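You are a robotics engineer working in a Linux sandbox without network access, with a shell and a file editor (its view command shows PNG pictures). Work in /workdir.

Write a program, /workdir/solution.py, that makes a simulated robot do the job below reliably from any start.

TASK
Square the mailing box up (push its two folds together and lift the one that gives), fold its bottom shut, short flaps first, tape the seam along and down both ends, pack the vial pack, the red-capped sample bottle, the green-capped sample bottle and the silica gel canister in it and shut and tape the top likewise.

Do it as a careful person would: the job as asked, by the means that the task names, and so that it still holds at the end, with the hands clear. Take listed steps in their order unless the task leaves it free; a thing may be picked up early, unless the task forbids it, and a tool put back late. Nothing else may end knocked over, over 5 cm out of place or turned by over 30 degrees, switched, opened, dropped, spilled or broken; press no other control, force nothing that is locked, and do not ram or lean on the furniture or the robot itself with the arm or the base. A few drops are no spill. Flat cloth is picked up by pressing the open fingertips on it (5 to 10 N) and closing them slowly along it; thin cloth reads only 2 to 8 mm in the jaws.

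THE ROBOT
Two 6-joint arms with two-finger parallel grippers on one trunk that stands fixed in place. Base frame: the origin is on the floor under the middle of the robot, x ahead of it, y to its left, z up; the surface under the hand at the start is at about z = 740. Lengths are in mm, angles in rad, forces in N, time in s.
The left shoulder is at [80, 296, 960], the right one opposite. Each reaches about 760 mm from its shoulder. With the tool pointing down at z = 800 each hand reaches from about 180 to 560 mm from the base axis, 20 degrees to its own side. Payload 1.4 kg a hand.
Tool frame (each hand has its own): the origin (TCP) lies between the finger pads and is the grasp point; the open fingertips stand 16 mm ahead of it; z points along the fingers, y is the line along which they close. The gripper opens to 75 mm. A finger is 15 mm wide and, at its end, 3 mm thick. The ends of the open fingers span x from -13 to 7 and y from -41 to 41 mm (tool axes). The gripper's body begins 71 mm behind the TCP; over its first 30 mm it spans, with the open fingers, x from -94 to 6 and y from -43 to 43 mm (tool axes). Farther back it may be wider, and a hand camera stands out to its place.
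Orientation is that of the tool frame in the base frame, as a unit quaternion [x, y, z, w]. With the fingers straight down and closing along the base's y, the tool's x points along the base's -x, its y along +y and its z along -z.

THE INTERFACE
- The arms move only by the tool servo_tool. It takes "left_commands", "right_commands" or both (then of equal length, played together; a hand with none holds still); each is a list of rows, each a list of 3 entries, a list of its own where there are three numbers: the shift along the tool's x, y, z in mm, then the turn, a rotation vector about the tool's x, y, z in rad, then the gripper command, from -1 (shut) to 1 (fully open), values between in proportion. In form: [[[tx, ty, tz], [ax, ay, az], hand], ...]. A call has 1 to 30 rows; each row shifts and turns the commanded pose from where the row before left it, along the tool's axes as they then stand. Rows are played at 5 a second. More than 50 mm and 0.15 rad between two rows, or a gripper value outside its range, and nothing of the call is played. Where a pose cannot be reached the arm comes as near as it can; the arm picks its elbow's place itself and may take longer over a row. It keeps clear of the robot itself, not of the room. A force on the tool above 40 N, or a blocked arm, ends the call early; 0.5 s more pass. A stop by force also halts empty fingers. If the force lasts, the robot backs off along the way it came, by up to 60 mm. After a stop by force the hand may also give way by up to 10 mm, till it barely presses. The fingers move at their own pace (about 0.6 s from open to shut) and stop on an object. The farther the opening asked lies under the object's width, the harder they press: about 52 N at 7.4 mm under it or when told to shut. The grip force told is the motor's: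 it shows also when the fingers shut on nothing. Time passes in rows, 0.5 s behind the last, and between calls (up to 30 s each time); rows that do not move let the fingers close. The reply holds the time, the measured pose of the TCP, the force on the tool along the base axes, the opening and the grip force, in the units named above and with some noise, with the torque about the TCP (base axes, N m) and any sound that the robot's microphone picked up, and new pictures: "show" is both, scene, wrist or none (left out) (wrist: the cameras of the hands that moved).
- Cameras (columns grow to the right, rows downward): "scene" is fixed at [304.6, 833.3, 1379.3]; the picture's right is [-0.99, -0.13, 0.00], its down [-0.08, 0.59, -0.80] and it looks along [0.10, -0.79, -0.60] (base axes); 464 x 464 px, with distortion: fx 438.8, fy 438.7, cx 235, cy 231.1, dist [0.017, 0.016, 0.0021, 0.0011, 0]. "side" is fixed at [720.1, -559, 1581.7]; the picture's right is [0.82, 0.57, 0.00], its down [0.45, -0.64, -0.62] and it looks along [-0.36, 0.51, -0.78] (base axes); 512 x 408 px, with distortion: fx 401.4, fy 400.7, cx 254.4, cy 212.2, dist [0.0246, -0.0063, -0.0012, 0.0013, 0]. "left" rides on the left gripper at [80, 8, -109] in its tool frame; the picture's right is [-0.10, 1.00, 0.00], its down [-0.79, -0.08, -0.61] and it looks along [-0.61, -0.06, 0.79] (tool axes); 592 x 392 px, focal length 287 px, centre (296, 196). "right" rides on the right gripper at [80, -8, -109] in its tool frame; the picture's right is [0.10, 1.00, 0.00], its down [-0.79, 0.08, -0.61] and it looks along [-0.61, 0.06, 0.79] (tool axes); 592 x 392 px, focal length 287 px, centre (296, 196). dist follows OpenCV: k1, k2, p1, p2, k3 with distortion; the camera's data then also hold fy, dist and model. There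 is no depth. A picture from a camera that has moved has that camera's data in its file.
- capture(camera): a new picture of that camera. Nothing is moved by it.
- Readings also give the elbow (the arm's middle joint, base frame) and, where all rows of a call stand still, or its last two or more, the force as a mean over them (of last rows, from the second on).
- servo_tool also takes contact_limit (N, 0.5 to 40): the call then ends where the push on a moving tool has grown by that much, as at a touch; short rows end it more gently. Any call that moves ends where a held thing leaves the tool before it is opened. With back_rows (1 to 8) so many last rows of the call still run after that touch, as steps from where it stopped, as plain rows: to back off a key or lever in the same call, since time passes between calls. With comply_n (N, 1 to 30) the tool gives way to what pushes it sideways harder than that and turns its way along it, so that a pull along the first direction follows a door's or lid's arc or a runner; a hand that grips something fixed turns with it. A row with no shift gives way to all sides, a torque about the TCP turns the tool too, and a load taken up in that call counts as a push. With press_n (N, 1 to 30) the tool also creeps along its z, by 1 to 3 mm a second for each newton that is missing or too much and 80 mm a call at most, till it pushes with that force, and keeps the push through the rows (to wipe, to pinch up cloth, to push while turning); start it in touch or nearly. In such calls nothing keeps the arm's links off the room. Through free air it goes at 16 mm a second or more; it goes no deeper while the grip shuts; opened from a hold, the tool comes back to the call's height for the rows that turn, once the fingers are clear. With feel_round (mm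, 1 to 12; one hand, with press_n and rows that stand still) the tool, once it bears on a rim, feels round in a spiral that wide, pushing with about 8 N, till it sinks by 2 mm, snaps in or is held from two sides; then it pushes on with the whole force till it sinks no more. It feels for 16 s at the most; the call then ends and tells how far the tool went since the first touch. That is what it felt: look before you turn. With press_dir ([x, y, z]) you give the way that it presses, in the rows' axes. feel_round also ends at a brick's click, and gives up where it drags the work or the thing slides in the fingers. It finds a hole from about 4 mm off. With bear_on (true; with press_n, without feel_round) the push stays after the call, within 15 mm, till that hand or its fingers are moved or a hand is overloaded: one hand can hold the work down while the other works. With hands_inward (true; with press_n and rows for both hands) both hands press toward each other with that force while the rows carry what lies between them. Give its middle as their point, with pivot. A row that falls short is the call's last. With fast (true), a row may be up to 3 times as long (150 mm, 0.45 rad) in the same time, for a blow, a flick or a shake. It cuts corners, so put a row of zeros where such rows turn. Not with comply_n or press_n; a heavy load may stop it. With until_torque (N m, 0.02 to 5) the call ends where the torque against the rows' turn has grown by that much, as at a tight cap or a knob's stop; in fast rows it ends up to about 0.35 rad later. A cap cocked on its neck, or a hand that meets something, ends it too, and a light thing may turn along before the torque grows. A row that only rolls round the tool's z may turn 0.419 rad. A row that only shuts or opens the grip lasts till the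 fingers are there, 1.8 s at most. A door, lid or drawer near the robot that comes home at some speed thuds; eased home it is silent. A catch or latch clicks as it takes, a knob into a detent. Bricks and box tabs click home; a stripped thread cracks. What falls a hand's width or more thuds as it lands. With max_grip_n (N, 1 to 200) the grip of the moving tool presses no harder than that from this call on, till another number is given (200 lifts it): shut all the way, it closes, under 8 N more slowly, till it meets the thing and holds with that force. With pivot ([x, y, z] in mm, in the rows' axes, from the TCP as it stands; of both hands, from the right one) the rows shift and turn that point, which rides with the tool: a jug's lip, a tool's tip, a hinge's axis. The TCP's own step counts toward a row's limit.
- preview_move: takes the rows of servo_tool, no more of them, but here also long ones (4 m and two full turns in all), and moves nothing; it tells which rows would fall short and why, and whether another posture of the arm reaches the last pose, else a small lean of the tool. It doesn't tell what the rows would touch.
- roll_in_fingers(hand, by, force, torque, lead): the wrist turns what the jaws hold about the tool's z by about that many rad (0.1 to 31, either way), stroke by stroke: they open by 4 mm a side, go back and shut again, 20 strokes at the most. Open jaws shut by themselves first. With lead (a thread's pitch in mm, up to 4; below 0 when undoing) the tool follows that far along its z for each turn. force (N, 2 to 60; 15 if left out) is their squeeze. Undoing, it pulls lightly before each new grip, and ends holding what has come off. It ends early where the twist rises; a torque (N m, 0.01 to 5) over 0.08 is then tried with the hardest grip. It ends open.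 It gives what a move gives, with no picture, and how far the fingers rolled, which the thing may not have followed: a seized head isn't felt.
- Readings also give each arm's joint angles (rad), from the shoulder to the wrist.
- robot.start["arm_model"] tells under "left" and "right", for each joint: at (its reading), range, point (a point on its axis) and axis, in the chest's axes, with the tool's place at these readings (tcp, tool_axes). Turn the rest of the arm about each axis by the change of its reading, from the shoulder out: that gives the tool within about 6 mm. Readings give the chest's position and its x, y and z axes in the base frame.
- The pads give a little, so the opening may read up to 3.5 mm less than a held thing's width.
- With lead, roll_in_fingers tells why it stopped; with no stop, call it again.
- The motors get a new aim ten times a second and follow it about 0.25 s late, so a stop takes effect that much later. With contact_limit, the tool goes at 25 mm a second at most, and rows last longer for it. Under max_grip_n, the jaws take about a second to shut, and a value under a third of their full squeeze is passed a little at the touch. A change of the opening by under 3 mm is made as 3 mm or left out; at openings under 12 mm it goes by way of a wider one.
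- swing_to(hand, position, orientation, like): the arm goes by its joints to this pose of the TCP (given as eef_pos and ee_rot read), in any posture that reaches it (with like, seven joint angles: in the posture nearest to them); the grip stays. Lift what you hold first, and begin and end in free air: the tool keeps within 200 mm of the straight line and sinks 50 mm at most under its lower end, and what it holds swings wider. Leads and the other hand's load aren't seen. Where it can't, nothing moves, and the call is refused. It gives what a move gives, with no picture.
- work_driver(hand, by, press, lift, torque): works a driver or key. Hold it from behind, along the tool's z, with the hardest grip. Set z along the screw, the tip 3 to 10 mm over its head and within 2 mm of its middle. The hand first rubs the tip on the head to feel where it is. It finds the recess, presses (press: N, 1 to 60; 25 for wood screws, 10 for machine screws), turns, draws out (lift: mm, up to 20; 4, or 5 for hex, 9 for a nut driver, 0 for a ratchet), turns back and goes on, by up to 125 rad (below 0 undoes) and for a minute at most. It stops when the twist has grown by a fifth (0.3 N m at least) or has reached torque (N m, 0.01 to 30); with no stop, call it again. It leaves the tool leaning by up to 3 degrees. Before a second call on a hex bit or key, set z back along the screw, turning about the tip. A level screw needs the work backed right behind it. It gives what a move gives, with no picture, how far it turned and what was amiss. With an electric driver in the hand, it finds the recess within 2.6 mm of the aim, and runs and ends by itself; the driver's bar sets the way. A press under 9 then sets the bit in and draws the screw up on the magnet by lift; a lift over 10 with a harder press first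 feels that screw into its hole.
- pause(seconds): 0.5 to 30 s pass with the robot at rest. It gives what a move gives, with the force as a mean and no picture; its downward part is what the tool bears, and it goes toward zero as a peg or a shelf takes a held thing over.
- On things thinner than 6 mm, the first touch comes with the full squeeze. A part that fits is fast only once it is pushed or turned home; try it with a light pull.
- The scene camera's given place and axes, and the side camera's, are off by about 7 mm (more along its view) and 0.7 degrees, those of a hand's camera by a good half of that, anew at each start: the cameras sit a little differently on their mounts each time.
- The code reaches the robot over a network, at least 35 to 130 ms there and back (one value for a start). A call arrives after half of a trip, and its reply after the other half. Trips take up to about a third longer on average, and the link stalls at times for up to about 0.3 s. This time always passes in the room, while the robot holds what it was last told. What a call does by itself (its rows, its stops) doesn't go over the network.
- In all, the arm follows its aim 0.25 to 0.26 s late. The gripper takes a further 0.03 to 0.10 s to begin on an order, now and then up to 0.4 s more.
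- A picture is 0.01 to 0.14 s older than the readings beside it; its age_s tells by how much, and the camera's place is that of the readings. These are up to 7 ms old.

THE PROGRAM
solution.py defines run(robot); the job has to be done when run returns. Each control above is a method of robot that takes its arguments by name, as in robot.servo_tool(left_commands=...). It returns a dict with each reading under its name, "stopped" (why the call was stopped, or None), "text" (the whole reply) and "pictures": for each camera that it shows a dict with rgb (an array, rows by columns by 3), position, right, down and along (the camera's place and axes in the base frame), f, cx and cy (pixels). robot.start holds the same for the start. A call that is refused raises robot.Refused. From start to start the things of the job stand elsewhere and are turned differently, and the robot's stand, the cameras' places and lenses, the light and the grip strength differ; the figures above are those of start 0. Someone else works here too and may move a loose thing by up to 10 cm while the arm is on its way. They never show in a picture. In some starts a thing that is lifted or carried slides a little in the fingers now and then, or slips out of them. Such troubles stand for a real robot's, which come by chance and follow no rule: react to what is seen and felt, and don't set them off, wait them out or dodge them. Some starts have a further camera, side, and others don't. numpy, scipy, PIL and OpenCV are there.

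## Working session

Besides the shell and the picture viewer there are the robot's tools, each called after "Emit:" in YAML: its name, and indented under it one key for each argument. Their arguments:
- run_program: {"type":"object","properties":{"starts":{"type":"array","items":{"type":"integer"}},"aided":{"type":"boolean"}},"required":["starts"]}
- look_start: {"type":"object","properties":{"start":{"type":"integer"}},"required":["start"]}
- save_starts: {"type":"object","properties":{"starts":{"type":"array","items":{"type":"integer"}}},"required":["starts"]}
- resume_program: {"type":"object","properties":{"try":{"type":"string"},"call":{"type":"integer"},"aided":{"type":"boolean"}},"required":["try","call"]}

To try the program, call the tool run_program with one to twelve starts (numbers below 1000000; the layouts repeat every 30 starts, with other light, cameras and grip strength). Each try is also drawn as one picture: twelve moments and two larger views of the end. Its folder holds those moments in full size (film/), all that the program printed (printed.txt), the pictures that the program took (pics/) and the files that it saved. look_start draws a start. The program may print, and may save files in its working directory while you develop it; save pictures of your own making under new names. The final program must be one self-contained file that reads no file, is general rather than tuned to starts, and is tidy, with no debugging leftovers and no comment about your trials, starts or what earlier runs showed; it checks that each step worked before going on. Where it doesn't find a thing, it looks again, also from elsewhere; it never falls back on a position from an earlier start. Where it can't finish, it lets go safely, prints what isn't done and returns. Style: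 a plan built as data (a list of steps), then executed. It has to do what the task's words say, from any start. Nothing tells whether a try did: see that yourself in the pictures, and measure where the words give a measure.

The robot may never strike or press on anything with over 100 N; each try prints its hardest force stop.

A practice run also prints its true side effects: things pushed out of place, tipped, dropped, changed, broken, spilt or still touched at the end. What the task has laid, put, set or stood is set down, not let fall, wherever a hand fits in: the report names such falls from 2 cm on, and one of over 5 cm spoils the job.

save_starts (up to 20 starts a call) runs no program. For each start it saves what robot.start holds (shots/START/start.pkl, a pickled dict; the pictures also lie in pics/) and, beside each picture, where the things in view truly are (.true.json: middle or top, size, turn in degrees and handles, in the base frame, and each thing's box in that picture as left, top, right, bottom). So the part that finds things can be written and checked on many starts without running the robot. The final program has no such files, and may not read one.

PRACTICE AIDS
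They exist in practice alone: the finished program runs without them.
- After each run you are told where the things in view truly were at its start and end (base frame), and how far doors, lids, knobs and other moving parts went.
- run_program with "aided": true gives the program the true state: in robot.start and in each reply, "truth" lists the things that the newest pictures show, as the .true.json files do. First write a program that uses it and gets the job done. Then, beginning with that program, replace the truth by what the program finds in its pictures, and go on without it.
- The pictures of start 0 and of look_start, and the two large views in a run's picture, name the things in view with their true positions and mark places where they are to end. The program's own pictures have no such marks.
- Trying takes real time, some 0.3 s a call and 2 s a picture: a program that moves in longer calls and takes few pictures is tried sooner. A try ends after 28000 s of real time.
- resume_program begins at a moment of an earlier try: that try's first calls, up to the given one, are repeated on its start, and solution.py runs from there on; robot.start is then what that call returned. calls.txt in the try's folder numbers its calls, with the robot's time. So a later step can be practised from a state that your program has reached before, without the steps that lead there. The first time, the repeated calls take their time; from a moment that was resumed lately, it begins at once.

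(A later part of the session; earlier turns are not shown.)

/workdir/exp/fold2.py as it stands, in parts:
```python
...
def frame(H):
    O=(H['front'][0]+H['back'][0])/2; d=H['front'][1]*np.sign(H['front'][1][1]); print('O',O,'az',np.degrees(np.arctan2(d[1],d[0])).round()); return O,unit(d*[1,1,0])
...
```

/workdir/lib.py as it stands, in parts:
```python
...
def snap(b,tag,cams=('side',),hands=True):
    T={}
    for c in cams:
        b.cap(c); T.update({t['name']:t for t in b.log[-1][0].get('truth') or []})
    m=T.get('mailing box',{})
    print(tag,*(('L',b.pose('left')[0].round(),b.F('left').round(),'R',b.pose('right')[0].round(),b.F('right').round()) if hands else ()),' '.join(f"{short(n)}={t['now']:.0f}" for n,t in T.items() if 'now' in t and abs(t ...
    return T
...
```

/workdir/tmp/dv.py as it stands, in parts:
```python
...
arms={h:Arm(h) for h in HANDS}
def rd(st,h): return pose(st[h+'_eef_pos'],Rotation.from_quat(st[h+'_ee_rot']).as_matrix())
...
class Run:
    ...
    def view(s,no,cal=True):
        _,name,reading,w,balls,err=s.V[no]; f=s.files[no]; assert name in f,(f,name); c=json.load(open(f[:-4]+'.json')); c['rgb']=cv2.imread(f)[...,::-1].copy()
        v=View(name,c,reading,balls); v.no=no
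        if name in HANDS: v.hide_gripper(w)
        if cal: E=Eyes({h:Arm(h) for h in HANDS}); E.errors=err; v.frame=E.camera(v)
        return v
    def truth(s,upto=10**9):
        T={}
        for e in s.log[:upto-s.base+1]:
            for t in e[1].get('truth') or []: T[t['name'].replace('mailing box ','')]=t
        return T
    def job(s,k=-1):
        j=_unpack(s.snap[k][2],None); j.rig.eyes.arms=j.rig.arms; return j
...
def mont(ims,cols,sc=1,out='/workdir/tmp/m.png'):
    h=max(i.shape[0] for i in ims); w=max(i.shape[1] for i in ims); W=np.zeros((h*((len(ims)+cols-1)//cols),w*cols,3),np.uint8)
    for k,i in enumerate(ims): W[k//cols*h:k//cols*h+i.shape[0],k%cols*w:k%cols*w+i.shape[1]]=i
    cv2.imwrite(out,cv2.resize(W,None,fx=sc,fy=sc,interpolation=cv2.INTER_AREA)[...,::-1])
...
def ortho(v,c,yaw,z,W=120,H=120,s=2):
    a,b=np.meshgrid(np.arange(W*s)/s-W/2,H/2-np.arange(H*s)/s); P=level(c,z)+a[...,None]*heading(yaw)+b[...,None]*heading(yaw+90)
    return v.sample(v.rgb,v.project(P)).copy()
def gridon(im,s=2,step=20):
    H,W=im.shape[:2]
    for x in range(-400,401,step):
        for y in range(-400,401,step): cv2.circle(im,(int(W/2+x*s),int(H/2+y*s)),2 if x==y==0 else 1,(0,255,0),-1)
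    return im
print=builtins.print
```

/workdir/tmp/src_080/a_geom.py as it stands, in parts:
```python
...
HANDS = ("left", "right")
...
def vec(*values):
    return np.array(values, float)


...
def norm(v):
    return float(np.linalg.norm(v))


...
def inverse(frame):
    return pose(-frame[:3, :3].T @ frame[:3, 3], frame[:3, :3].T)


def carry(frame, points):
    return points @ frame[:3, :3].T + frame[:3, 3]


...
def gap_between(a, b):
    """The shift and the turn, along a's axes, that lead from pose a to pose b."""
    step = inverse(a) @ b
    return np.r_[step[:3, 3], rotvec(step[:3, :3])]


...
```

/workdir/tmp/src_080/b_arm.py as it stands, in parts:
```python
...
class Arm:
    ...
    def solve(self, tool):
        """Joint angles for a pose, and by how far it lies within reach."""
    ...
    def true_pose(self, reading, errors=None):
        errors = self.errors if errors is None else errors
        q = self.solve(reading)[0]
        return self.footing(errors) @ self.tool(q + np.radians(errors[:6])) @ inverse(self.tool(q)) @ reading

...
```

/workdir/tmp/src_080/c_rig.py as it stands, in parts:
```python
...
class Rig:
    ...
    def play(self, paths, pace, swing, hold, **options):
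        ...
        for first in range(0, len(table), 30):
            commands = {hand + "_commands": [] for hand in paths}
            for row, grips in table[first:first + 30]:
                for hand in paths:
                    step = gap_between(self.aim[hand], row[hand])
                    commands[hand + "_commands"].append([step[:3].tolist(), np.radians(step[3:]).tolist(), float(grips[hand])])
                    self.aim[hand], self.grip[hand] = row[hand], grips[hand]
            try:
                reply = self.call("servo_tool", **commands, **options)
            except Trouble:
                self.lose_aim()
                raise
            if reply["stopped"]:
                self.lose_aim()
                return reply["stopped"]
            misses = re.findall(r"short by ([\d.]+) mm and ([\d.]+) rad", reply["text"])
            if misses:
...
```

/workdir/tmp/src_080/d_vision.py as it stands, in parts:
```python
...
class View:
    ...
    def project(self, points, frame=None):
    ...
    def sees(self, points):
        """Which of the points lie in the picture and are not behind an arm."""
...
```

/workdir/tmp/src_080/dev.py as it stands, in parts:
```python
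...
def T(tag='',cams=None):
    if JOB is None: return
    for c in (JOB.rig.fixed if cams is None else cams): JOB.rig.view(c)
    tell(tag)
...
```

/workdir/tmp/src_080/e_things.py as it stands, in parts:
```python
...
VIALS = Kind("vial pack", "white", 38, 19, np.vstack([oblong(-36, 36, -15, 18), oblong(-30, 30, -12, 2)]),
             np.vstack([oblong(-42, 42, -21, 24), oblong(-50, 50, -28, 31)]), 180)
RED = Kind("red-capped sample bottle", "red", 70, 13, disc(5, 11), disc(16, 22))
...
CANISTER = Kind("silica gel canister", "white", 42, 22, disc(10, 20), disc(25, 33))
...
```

View /workdir/tmp/m.png

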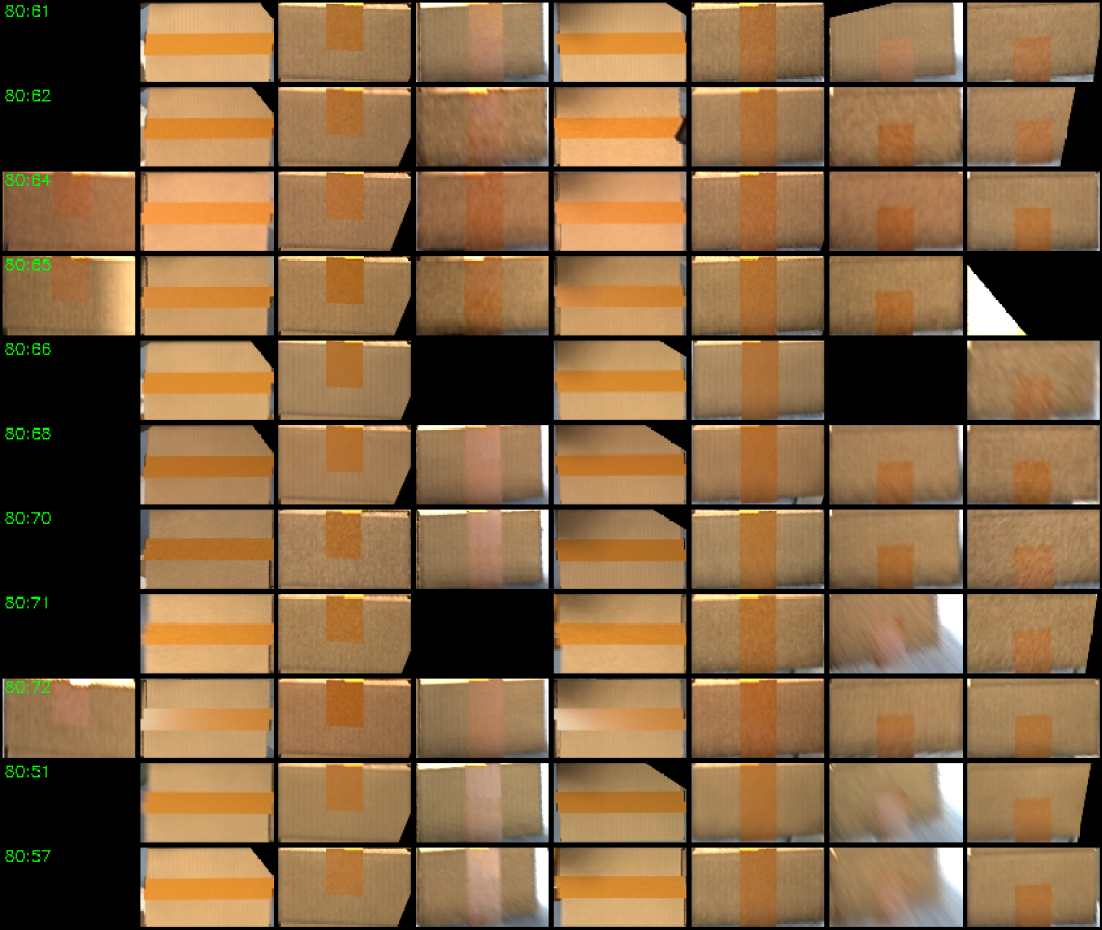

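```bash
cd /workdir; ./lg 80:59 52 56 r red-cap | cut -c1-200; grep -n 'look\|make room' runs/080_start59/dev.txt | sed -n 4,16p | sed 's/ box .*//'; python3 - <<'E'
exec(open('/workdir/tmp/dv.py').read())
R=Run('80:59'); last=None
for i,e in enumerate(R.log):
    for t in e[1].get('truth') or []:
        if t['name']==RED.name:
            s=(tuple(t['centre']),t.get('tilt'))
            if last is None or norm(vec(*s[0])-vec(*last[0]))>6: print(i,s,t['yaw'],e[1].get('right_width'),end='; '); last=s
print()
print([ (n,R.V[n][1]) for n in R.V if 50<n<100])
E
./lg 80:59 200 203 l | cut -c1-250; ./lg 80:62 179 182 l | cut -c1-250;  ./lg 80:61 172 176 l | cut -c1-250
```

```text
52 serv R[ 351 -342 797] F[ 0 -0 0] w57 [460, 5, 742.0] -90.0 t0 bw=178 [([348, -343, 775.0], -111, 0)] 
53 serv R[ 350 -341 794] F[-2 0 -0] w27 [460, 5, 742.0] -90.0 t0 bw=178 [([348, -343, 775.0], -111, 0)] 
54 serv R[ 351 -341 868] F[-2 -1 -0] w0 [460, 5, 742.0] -90.0 t0 bw=178 [([333, -390, 759.0], 155, 90)] stopped in row 6 (right hand): the held thing left the tool;
55 paus R[ 351 -341 868] F[-0 -0 0] w0 [460, 5, 742.0] -90.0 t0 bw=178 [([333, -390, 759.0], 155, 90)] 
56 serv R[ 351 -341 868] F[0 0 0] w20 [460, 5, 742.0] -90.0 t0 bw=178 [([333, -390, 759.0], 155, 90)] 
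5:[48 t80] look 75 0.94 [-3.  2.  0.]
6:[50 t82] look 36 0.89 [1. 0. 0.]
8:make room: red-capped sample bottle: a move was cut short (stopped in row 6 (right hand): the held thing left the tool; the commanded pose is now the measured one)
9:[67 t109] look 75 0.00 [-12. -12.   0.]
10:[72 t114] look 75 0.64 [-5. -1.  0.]
11:[74 t116] look 36 0.59 [-4.  2.  0.]
12:make room: red-capped sample bottle: the fingers do not hold the red-capped sample bottle
13:[84 t136] make room: red-capped 
14:[87 t142] look 75 0.96 [-1.7  0.7  0. ]
15:[89 t143] look 36 0.92 [-0.5  1.   0. ]
16:[100 t164] make room: green-cappe
17:[103 t169] look 75 1.00 [ 2. -1.  0.]
18:[105 t170] look 36 0.98 [-0.3  0.3  0. ]
0 ((348.0, -343.0, 775.0), 0) -111.0 75.0; 54 ((333.0, -390.0, 759.0), 90) 155.0 0.0; 
[(63, 'scene'), (64, 'right'), (67, 'right'), (69, 'right'), (72, 'right'), (74, 'right'), (84, 'right'), (87, 'left'), (89, 'left')]
202 serv L[430 -46 937] F[ 0 -0 1] w3 [345, -178, 877.0] -68.0 t89 bbf=81 lbf=96 rbf=92 bw=92 stopped in row 30 (left hand): the arm was blocked; the comm
203 paus L[430 -46 937] F[-1 1 1] w3 [345, -178, 877.0] -68.0 t89 bbf=81 lbf=96 rbf=92 bw=91 
179 serv L[477 -28 977] F[-1 2 1] w3 [348, -178, 877.0] -65.0 t90 lbf=93 rbf=91 bw=92 
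181 serv L[430 -43 939] F[-0 -0 1] w3 [347, -177, 877.0] -66.0 t89 lbf=93 bbf=80 rbf=91 bw=91 stopped in row 30 (left hand): the arm was blocked; the comm
182 paus L[430 -43 939] F[0 0 1] w3 [348, -177, 877.0] -66.0 t89 lbf=93 bbf=80 rbf=91 bw=91 
173 serv L[430 -43 930] F[-1 2 9] w3 [359, -177, 876.0] -67.0 t90 bbf=82 rbf=92 lbf=95 bw=91 
174 paus L[430 -43 930] F[-1 1 9] w3 [359, -177, 876.0] -67.0 t90 bbf=82 rbf=92 lbf=95 bw=91 
175 serv L[441 -37 956] F[0 1 0] w3 [357, -177, 876.0] -67.0 t90 bbf=51 rbf=92 lbf=95 bw=91 
176 serv L[440 -36 952] F[-1 0 -1] w23 [357, -177, 876.0] -67.0 t90 bbf=48 rbf=92 lbf=95 bw=91 
```

```bash
cd /workdir; cat > tmp/t2.py <<'E'
exec(open('/workdir/tmp/dv.py').read())
for s in (61,62,64,65,66,68,70,71,72,51,57,59):
    R=Run(f'80:{s}'); names=[x[1] for x in R.snap]; k=names.index('bottom: fold the far long flap'); a=R.snap[k][0]
    p=[i for i in range(a,a+30) if R.log[i][0]=='pause'][0]
    o=f'{s}'
    for i in range(p-2,p):
        n,r,aim=R.log[i]
        if n!='servo_tool': continue
        q=np.degrees(arms['left'].solve(aim['left'])[0]-arms['left'].solve(rd(r,'left'))[0]); g=gap_between(rd(r,'left'),aim['left'])
        o+=f" | {r['time_s']-R.log[i-1][1].get('time_s',np.nan):.1f}s {norm(g[:3]):.0f}mm {norm(g[3:]):.0f}deg dq{q.round()} F{vec(*r['left_contact_force']).round()} {(r['stopped'] or '')[:18]}"
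    print(o)
print(R.log[p-1][1]['text'][:600])
E
python3 tmp/t2.py
```

```text
61 | nans 65mm 13deg dq[-0.  2.  2. 10.  1. -1.] F[-1.  2.  9.] 
62 | nans 73mm 14deg dq[ 0.  3.  2.  9.  1. -0.] F[-0. -0.  1.] stopped in row 30 
64 | nans 65mm 13deg dq[-0.  2.  2. 10.  1. -1.] F[-0. -1.  5.] 
65 | nans 67mm 13deg dq[-0.  2.  2.  9.  1. -1.] F[ 2. -1.  8.] 
66 | nans 64mm 12deg dq[-0.  3.  2.  7.  1.  0.] F[2. 1. 4.] 
68 | nans 64mm 12deg dq[-0.  2.  2.  9.  1. -0.] F[-0.  0.  5.] 
70 | nans 67mm 13deg dq[-0.  3.  1.  9.  1. -0.] F[-0.  1.  6.] 
71 | nans 66mm 13deg dq[-0.  2.  2.  9.  1. -0.] F[-1.  0.  6.] 
72 | nans 66mm 12deg dq[-0.  3.  2.  8.  0. -0.] F[-0. -0.  6.] 
51 | nans 65mm 13deg dq[ 0.  2.  2.  9.  1. -1.] F[2. 1. 8.] 
57 | nans 65mm 13deg dq[ 0.  2.  2.  9.  0. -0.] F[-0.  0.  6.] 
59 | nans 72mm 14deg dq[-0.  2.  2. 11.  1. -0.] F[ 0. -0.  1.] stopped in row 30 
time_s: 397.7
left_eef_pos: [423.1, -32.4, 928.6]
left_ee_rot: [0.659, 0.315, 0.181, 0.658]
left_contact_force: [0.3, -0.4, 0.9]
left_ft_torque: [0.01, 0.11, 0.04]
left_width: 2.7
left_grip_force: 56.1
left_joint angles: [0.815, 0.539, 0.0, 2.457, -1.36, 1.529, -1.396]
left_elbow: [166.9, 186.9, 1185.9]
right_eef_pos: [297.3, -231.2, 1102.5]
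right_ee_rot: [0.106, 0.903, 0.406, 0.092]
right_contact_force: [0.6, 0.3, 1.1]
right_ft_torque: [0.03, 0.0, 0.01]
right_width: 74.9
right_grip_force: 0.0
right_joint angles: [-0.255, -0.096, 0.0, 1.646, 1.494, 0.716, 0.024]
right_elbow: [55.2, -299.0, 122
```

```bash
cd /workdir; python3 - <<'E'
exec(open('/workdir/tmp/dv.py').read())
R=Run('80:59'); ims=[]
for n in (64,67,69,72,74,84):
    v=R.view(n); p=v.project(vec(333,-390,759)[None])[0].astype(int); im=np.pad(v.rgb,((100,100),(100,100),(0,0)))
    p=np.clip(p,0,[591,391]); ims.append(cv2.resize(im[p[1]+20:p[1]+180,p[0]+20:p[0]+180],None,fx=2,fy=2))
mont(ims,3)
print(R.truth(60)[RED.name]); print(R.truth(60)[CANISTER.name]);print(R.truth(60)[VIALS.name])
E
```

```text
{'name': 'red-capped sample bottle', 'centre': [333.0, -390.0, 759.0], 'size': [38.0, 38.0, 70.0], 'yaw': 155.0, 'tilt': 90, 'foot_top_z': [739.0, 779.0]}
{'name': 'silica gel canister', 'centre': [517.0, 288.0, 761.0], 'size': [44.0, 44.0, 42.0], 'yaw': -144.0, 'tilt': 0, 'foot_top_z': [740.0, 782.0]}
{'name': 'vial pack', 'centre': [400.0, 402.0, 759.0], 'size': [80.0, 45.0, 38.0], 'yaw': 16.0, 'tilt': 0, 'foot_top_z': [740.0, 778.0]}
```

View /workdir/tmp/m.png

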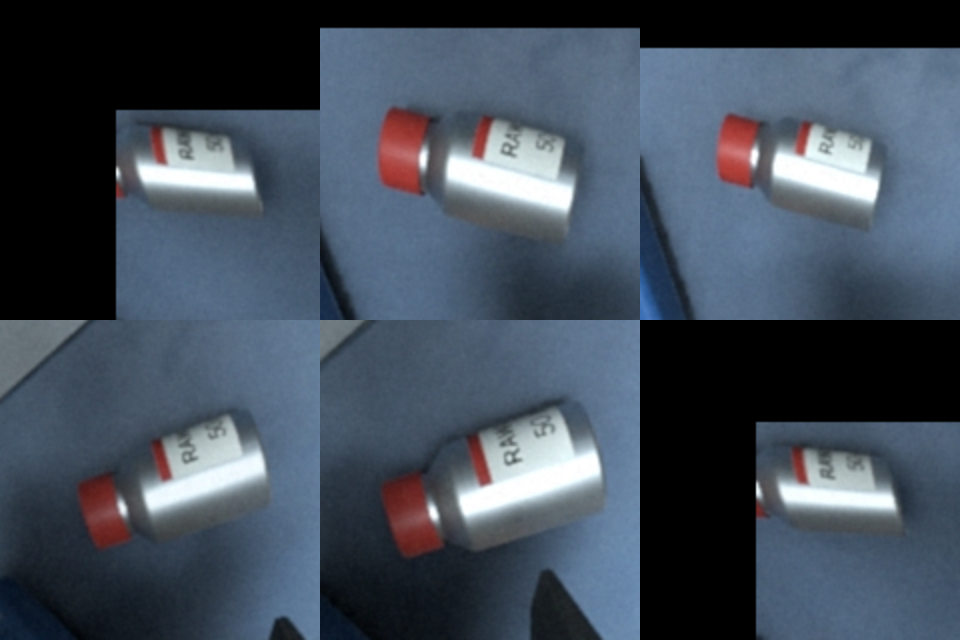

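```bash
cd /workdir; ./lg 80:70 112 114 r gun | cut -c1-200;  ./lg 80:70 392 396 l green-cap | sed 's/\] t90.*\[(/ [(/' | cut -c1-200; cat > tmp/t3.py <<'E'
exec(open('/workdir/tmp/dv.py').read())
# movement of held things in the hand
for r in sys.argv[1:]:
    R=Run(r); j=R.job(1); last={}; o=[]
    for i,e in enumerate(R.log):
        rep=e[1]
        for t in rep.get('truth') or []:
            if 'mailing' in t['name']: continue
            for h in HANDS:
                if h+'_eef_pos' not in rep: continue
                loc=carry(inverse(j.rig.arms[h].true_pose(rd(rep,h))),vec(*t['centre']))
                held=norm(loc)<(120 if 'gun' in t['name'] else 45) and rep[h+'_grip_force']>8 and rep[h+'_width']>15
                k=(h,t['name'])
                if held:
                    if k in last and norm(loc-last[k])>(9 if 'gun' in t['name'] else 4): o.append(f"{i}{t['name'][:3]}{(loc-last[k]).round()}")
                    last[k]=loc
                else: last.pop(k,None)
    print(r,' '.join(o).replace('. ',' ').replace('.]',']').replace('  ',' '))
E
python3 tmp/t3.py 80:70 80:59 77:17 80:61 80:62 80:64 80:65 80:66 80:68 80:71 80:72 80:51 80:57
```

```text
112 serv R[ 381 -508 753] F[-1 1 1] w22 [426, 8, 742.0] -93.0 t0 bw=178 [([447, -488, 769.0], 0, 0)] 
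113 serv R[ 390 -510 834] F[ 0 -1 1] w0 [426, 8, 742.0] -93.0 t0 bw=178 [([440, -502, 769.0], -1, 0)] stopped in row 9 (right hand): the held thing left the tool;
114 paus R[ 390 -510 834] F[-0 -0 -1] w0 [426, 8, 742.0] -93.0 t0 bw=178 [([440, -502, 769.0], -1, 0)] 
392 serv L[384 444 793] F[0 1 0] w57 [487, 21, 792.0] -72.0 t90 bbf=90 bw=92 rbf=90 fbf=90 lbf=90 [([383, 446, 775.0], -63, 0)] 
393 serv L[382 443 791] F[-4 -1 2] w27 [487, 21, 792.0] -72.0 t90 bbf=90 bw=92 rbf=90 fbf=90 lbf=90 [([384, 444, 775.0], -61, 0)] 
394 serv L[381 442 898] F[ 0 0 -2] w27 [487, 21, 792.0] -72.0 t90 bbf=90 bw=92 rbf=90 fbf=90 lbf=90 [([384, 444, 775.0], -59, 0)] 
395 serv L[381 442 913] F[-0 -0 1] w0 [487, 21, 792.0] -72.0 t90 bbf=90 bw=92 rbf=90 fbf=90 lbf=90 [([384, 437, 775.0], -59, 0)] stopped in row 1 (left hand): the held thing left the tool;  thud
396 paus L[381 443 914] F[-0 0 -0] w0 [487, 21, 792.0] -72.0 t90 bbf=90 bw=92 rbf=90 fbf=90 lbf=90 [([384, 437, 775.0], -59, 0)] 
80:70 461red[-0 -0 -8] 461gre[-0 -0 -8]
80:59 40via[-1 4 1] 112sil[-3 4 0] 252blu[ 8 4 -9] 304blu[-9 -3 7] 361via[-1 -6 -2]
77:17 39via[ -7 -11  2] 105sil[-2 -4 -0] 129blu[ 2 0 32] 350via[4 7 3] 378red[ 8 -2 3] 480gre[4 6 3] 508sil[ 4 6 -1] 515red[-1 -0 -8] 515gre[ 0 -1 -8]
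80:61 39via[ -2 -12  2] 82gre[ 3 -5 1] 205blu[ 2 -9 -0] 257blu[-4 9 1] 307via[6 9 2] 335red[12 -7 0] 362gre[ 4 13 -0] 387sil[ 4 11 -2] 393red[ 1 -0 -8] 393gre[ 1 -0 -8] 514blu[-3 9 0]
80:62 73gre[-2 5 -3] 91sil[-0 5 -2] 230blu[ 7 2 -7] 282blu[-9 -2 6] 346via[-9 -5 -0] 374red[-5 11 -2] 402gre[-9 -7 2] 430sil[-9 -0 2] 437red[-1 -0 -5] 438red[-0 -0 -9] 505blu[ 8 2 -6] 557blu[-8 -1 6]
80:64 39via[ 6 -2 1] 198blu[ 6 6 -6] 251blu[-6 -5 6] 315via[ 3 -4 -2] 345red[-5 4 -1] 374gre[ 1 -5 -4] 401sil[ 2 -4 -3] 481blu[ 6 5 -6] 533blu[-7 -6 6]
80:65 40via[-1 5 -0] 73gre[-6 3 -1] 89sil[-3 13 -0] 206blu[ 2 12 -5] 258blu[ -3 -12  5] 315via[ 0 -11 -2] 350red[-12  4 -2] 380gre[ 1 -12 -1] 409sil[ -1 -11 -1] 491blu[ 1 11 -5] 546blu[ -3 -12  5] 570blu[10 1 -1]
80:66 41red[1 8 2] 194blu[ -3 -11  4] 247blu[ 4 10 -3] 301via[ 2 10 3] 329red[ 9 -12 -2] 355gre[ 3 5 -1] 382sil[ 2 12 -2] 389red[-0 -0 -8] 389gre[-0 -0 -8] 455blu[-3 -9 3] 507blu[ 2 11 -4]
80:68 338red[-0 5 -6] 365gre[ 2 -2 -5] 394sil[ 1 -4 -3] 404red[-1 -0 -8] 473blu[ 7 1 -6] 525blu[-8 -1 5]
80:71 41via[-6 -1 -0] 209blu[ 9 -2 -6] 261blu[-10  2  4] 344red[ 4 4 -3] 372gre[-2 3 -2] 399sil[-1 -0 5] 401sil[2 5 0] 410red[-1 0 -5] 410gre[-1 0 -5] 475blu[ 9 -2 1] 527blu[-9 2 5]
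80:72 73gre[-3 -3 -2] 318via[5 1 1] 346red[ 1 -9 -1] 373gre[ 6 1 -1] 402sil[ 5 -0 -2] 409gre[ -0 -2 -10]
80:51 57red[-0 -4 1] 74gre[ 1 -4 0] 225blu[ 9 5 -8] 278blu[-9 -5 8] 331via[-2 -7 -3] 360red[-5 9 -3] 386gre[-3 -6 -1] 414sil[-2 -8 -3] 422red[ 0 -2 -8] 486blu[ 8 4 -8] 538blu[-9 -5 8]
80:57 212blu[ 7 3 -7] 264blu[-9 -4 5] 327via[ 3 -3 -3] 356red[-2 3 -4] 381gre[ 1 -4 -2] 411sil[ 1 -0 -4] 421gre[-1 -2 -6] 488blu[ 6 3 -6] 541blu[-9 -3 6]
```

```bash
cd /workdir; cat runs/079_start58/dev.txt | cut -c1-150 | head; python3 - <<'E'
exec(open('/workdir/tmp/dv.py').read())
R=Run('79:58'); T=R.truth(30)
for k,t in T.items():
    if 'flap' not in k: print(k,t.get('centre'),t.get('yaw'),t.get('size'))
ns=sorted(R.V); print([(n,R.V[n][1]) for n in ns][:18])
ims=[cv2.resize(R.view(n,False).rgb,(440,330)) for n in ns[:4]]
import glob
ims+= [cv2.resize(cv2.imread(f)[...,::-1],(440,330)) for f in sorted(glob.glob(R.d+'/pics/000_*.png'))[:2]]
mont(ims,3)
E
```

```text
find the box and the things: the pictures of the flat box do not agree
find the box and the things: the pictures of the flat box do not agree
find the box and the things: the pictures of the flat box do not agree
find the box and the things: the pictures of the flat box do not agree
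Not done: find the box and the things; make room: vial pack; make room: red-capped sample bottle; make room: green-capped sample bottle; make room: si
real 401 s 64 pics
mailing box [249.0, -208.0, 742.0] -140.0 [240.0, 101.0, 4.0]
vial pack [472.0, 11.0, 759.0] -5.0 [80.0, 45.0, 38.0]
inside None -140.0 [228.0, 158.0]
red-capped sample bottle [61.0, -519.0, 775.0] -11.0 [38.0, 38.0, 70.0]
green-capped sample bottle [503.0, -173.0, 775.0] -50.0 [38.0, 38.0, 70.0]
silica gel canister [356.0, -2.0, 761.0] 9.0 [44.0, 44.0, 42.0]
back wall [119.0, -318.0, 752.0] None None
left wall [276.0, -186.0, 749.0] None None
packing leaflet [460.0, -456.0, 873.0] -128.0 [420.0, 193.0, 265.0]
[(2, 'scene'), (3, 'side'), (4, 'left'), (5, 'right'), (8, 'left'), (9, 'right'), (12, 'left'), (13, 'right'), (16, 'left'), (17, 'right'), (20, 'left'), (21, 'right'), (24, 'left'), (25, 'right'), (28, 'left'), (29, 'right'), (37, 'scene'), (38, 'side')]
```

View /workdir/tmp/m.png

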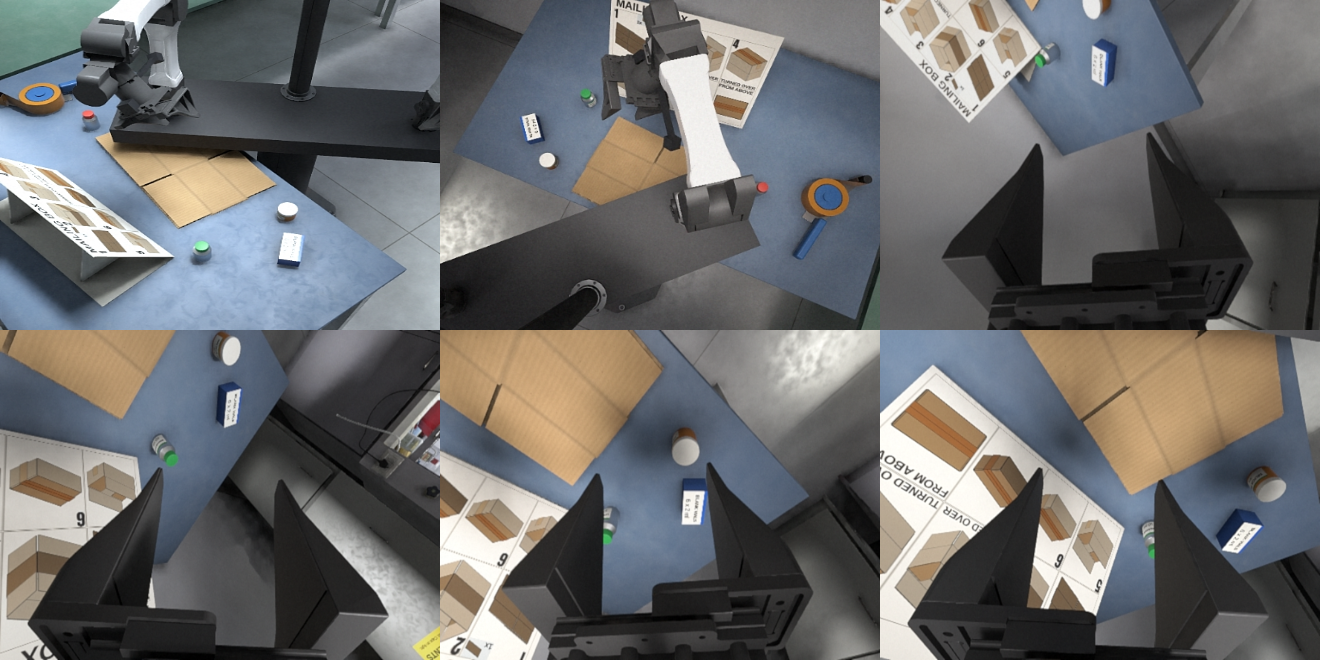

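```bash
cd /workdir; python3 - <<'E'
exec(open('/workdir/tmp/dv.py').read())
R=Run('77:17'); ims=[]; c=vec(600,-580,767)
print(R.truth(615)['blue tape gun'])
for n in R.V:
    if n>609:
        v=R.view(n)
        if v.sees(c[None])[0] and len(ims)<3: print(n,v.name,v.frame[:3,3]); ims.append(gridon(ortho(v,c,0,790,360,360,1),1,40))
R=Run('80:61'); n=[n for n in R.V if R.V[n][1]=='right'][-1]; t=R.truth(n)['blue tape gun']; print(t)
for n in [n for n in R.V if R.V[n][1]=='right'][-1:]+[29]:
    ims.append(gridon(ortho(R.view(n),vec(*t['centre']),0,790,360,360,1),1,40))
mont(ims,3)
E
```

```text
{'name': 'blue tape gun', 'centre': [600.0, -580.0, 767.0], 'size': [307.0, 125.0, 58.0], 'yaw': 135.0, 'tilt': 176, 'foot_top_z': [727.0, 808.0], 'handles': [[653.0, -658.0, 761.0]]}
618 side [ 741.7  421.9 1566.1]
619 left [ 190.   277.9 1162.7]
622 right [ 492.8 -446.2 1012.6]
{'name': 'blue tape gun', 'centre': [502.0, -440.0, 769.0], 'size': [307.0, 125.0, 58.0], 'yaw': 15.0, 'tilt': 0, 'foot_top_z': [740.0, 798.0], 'handles': [[416.0, -482.0, 769.0]]}
```

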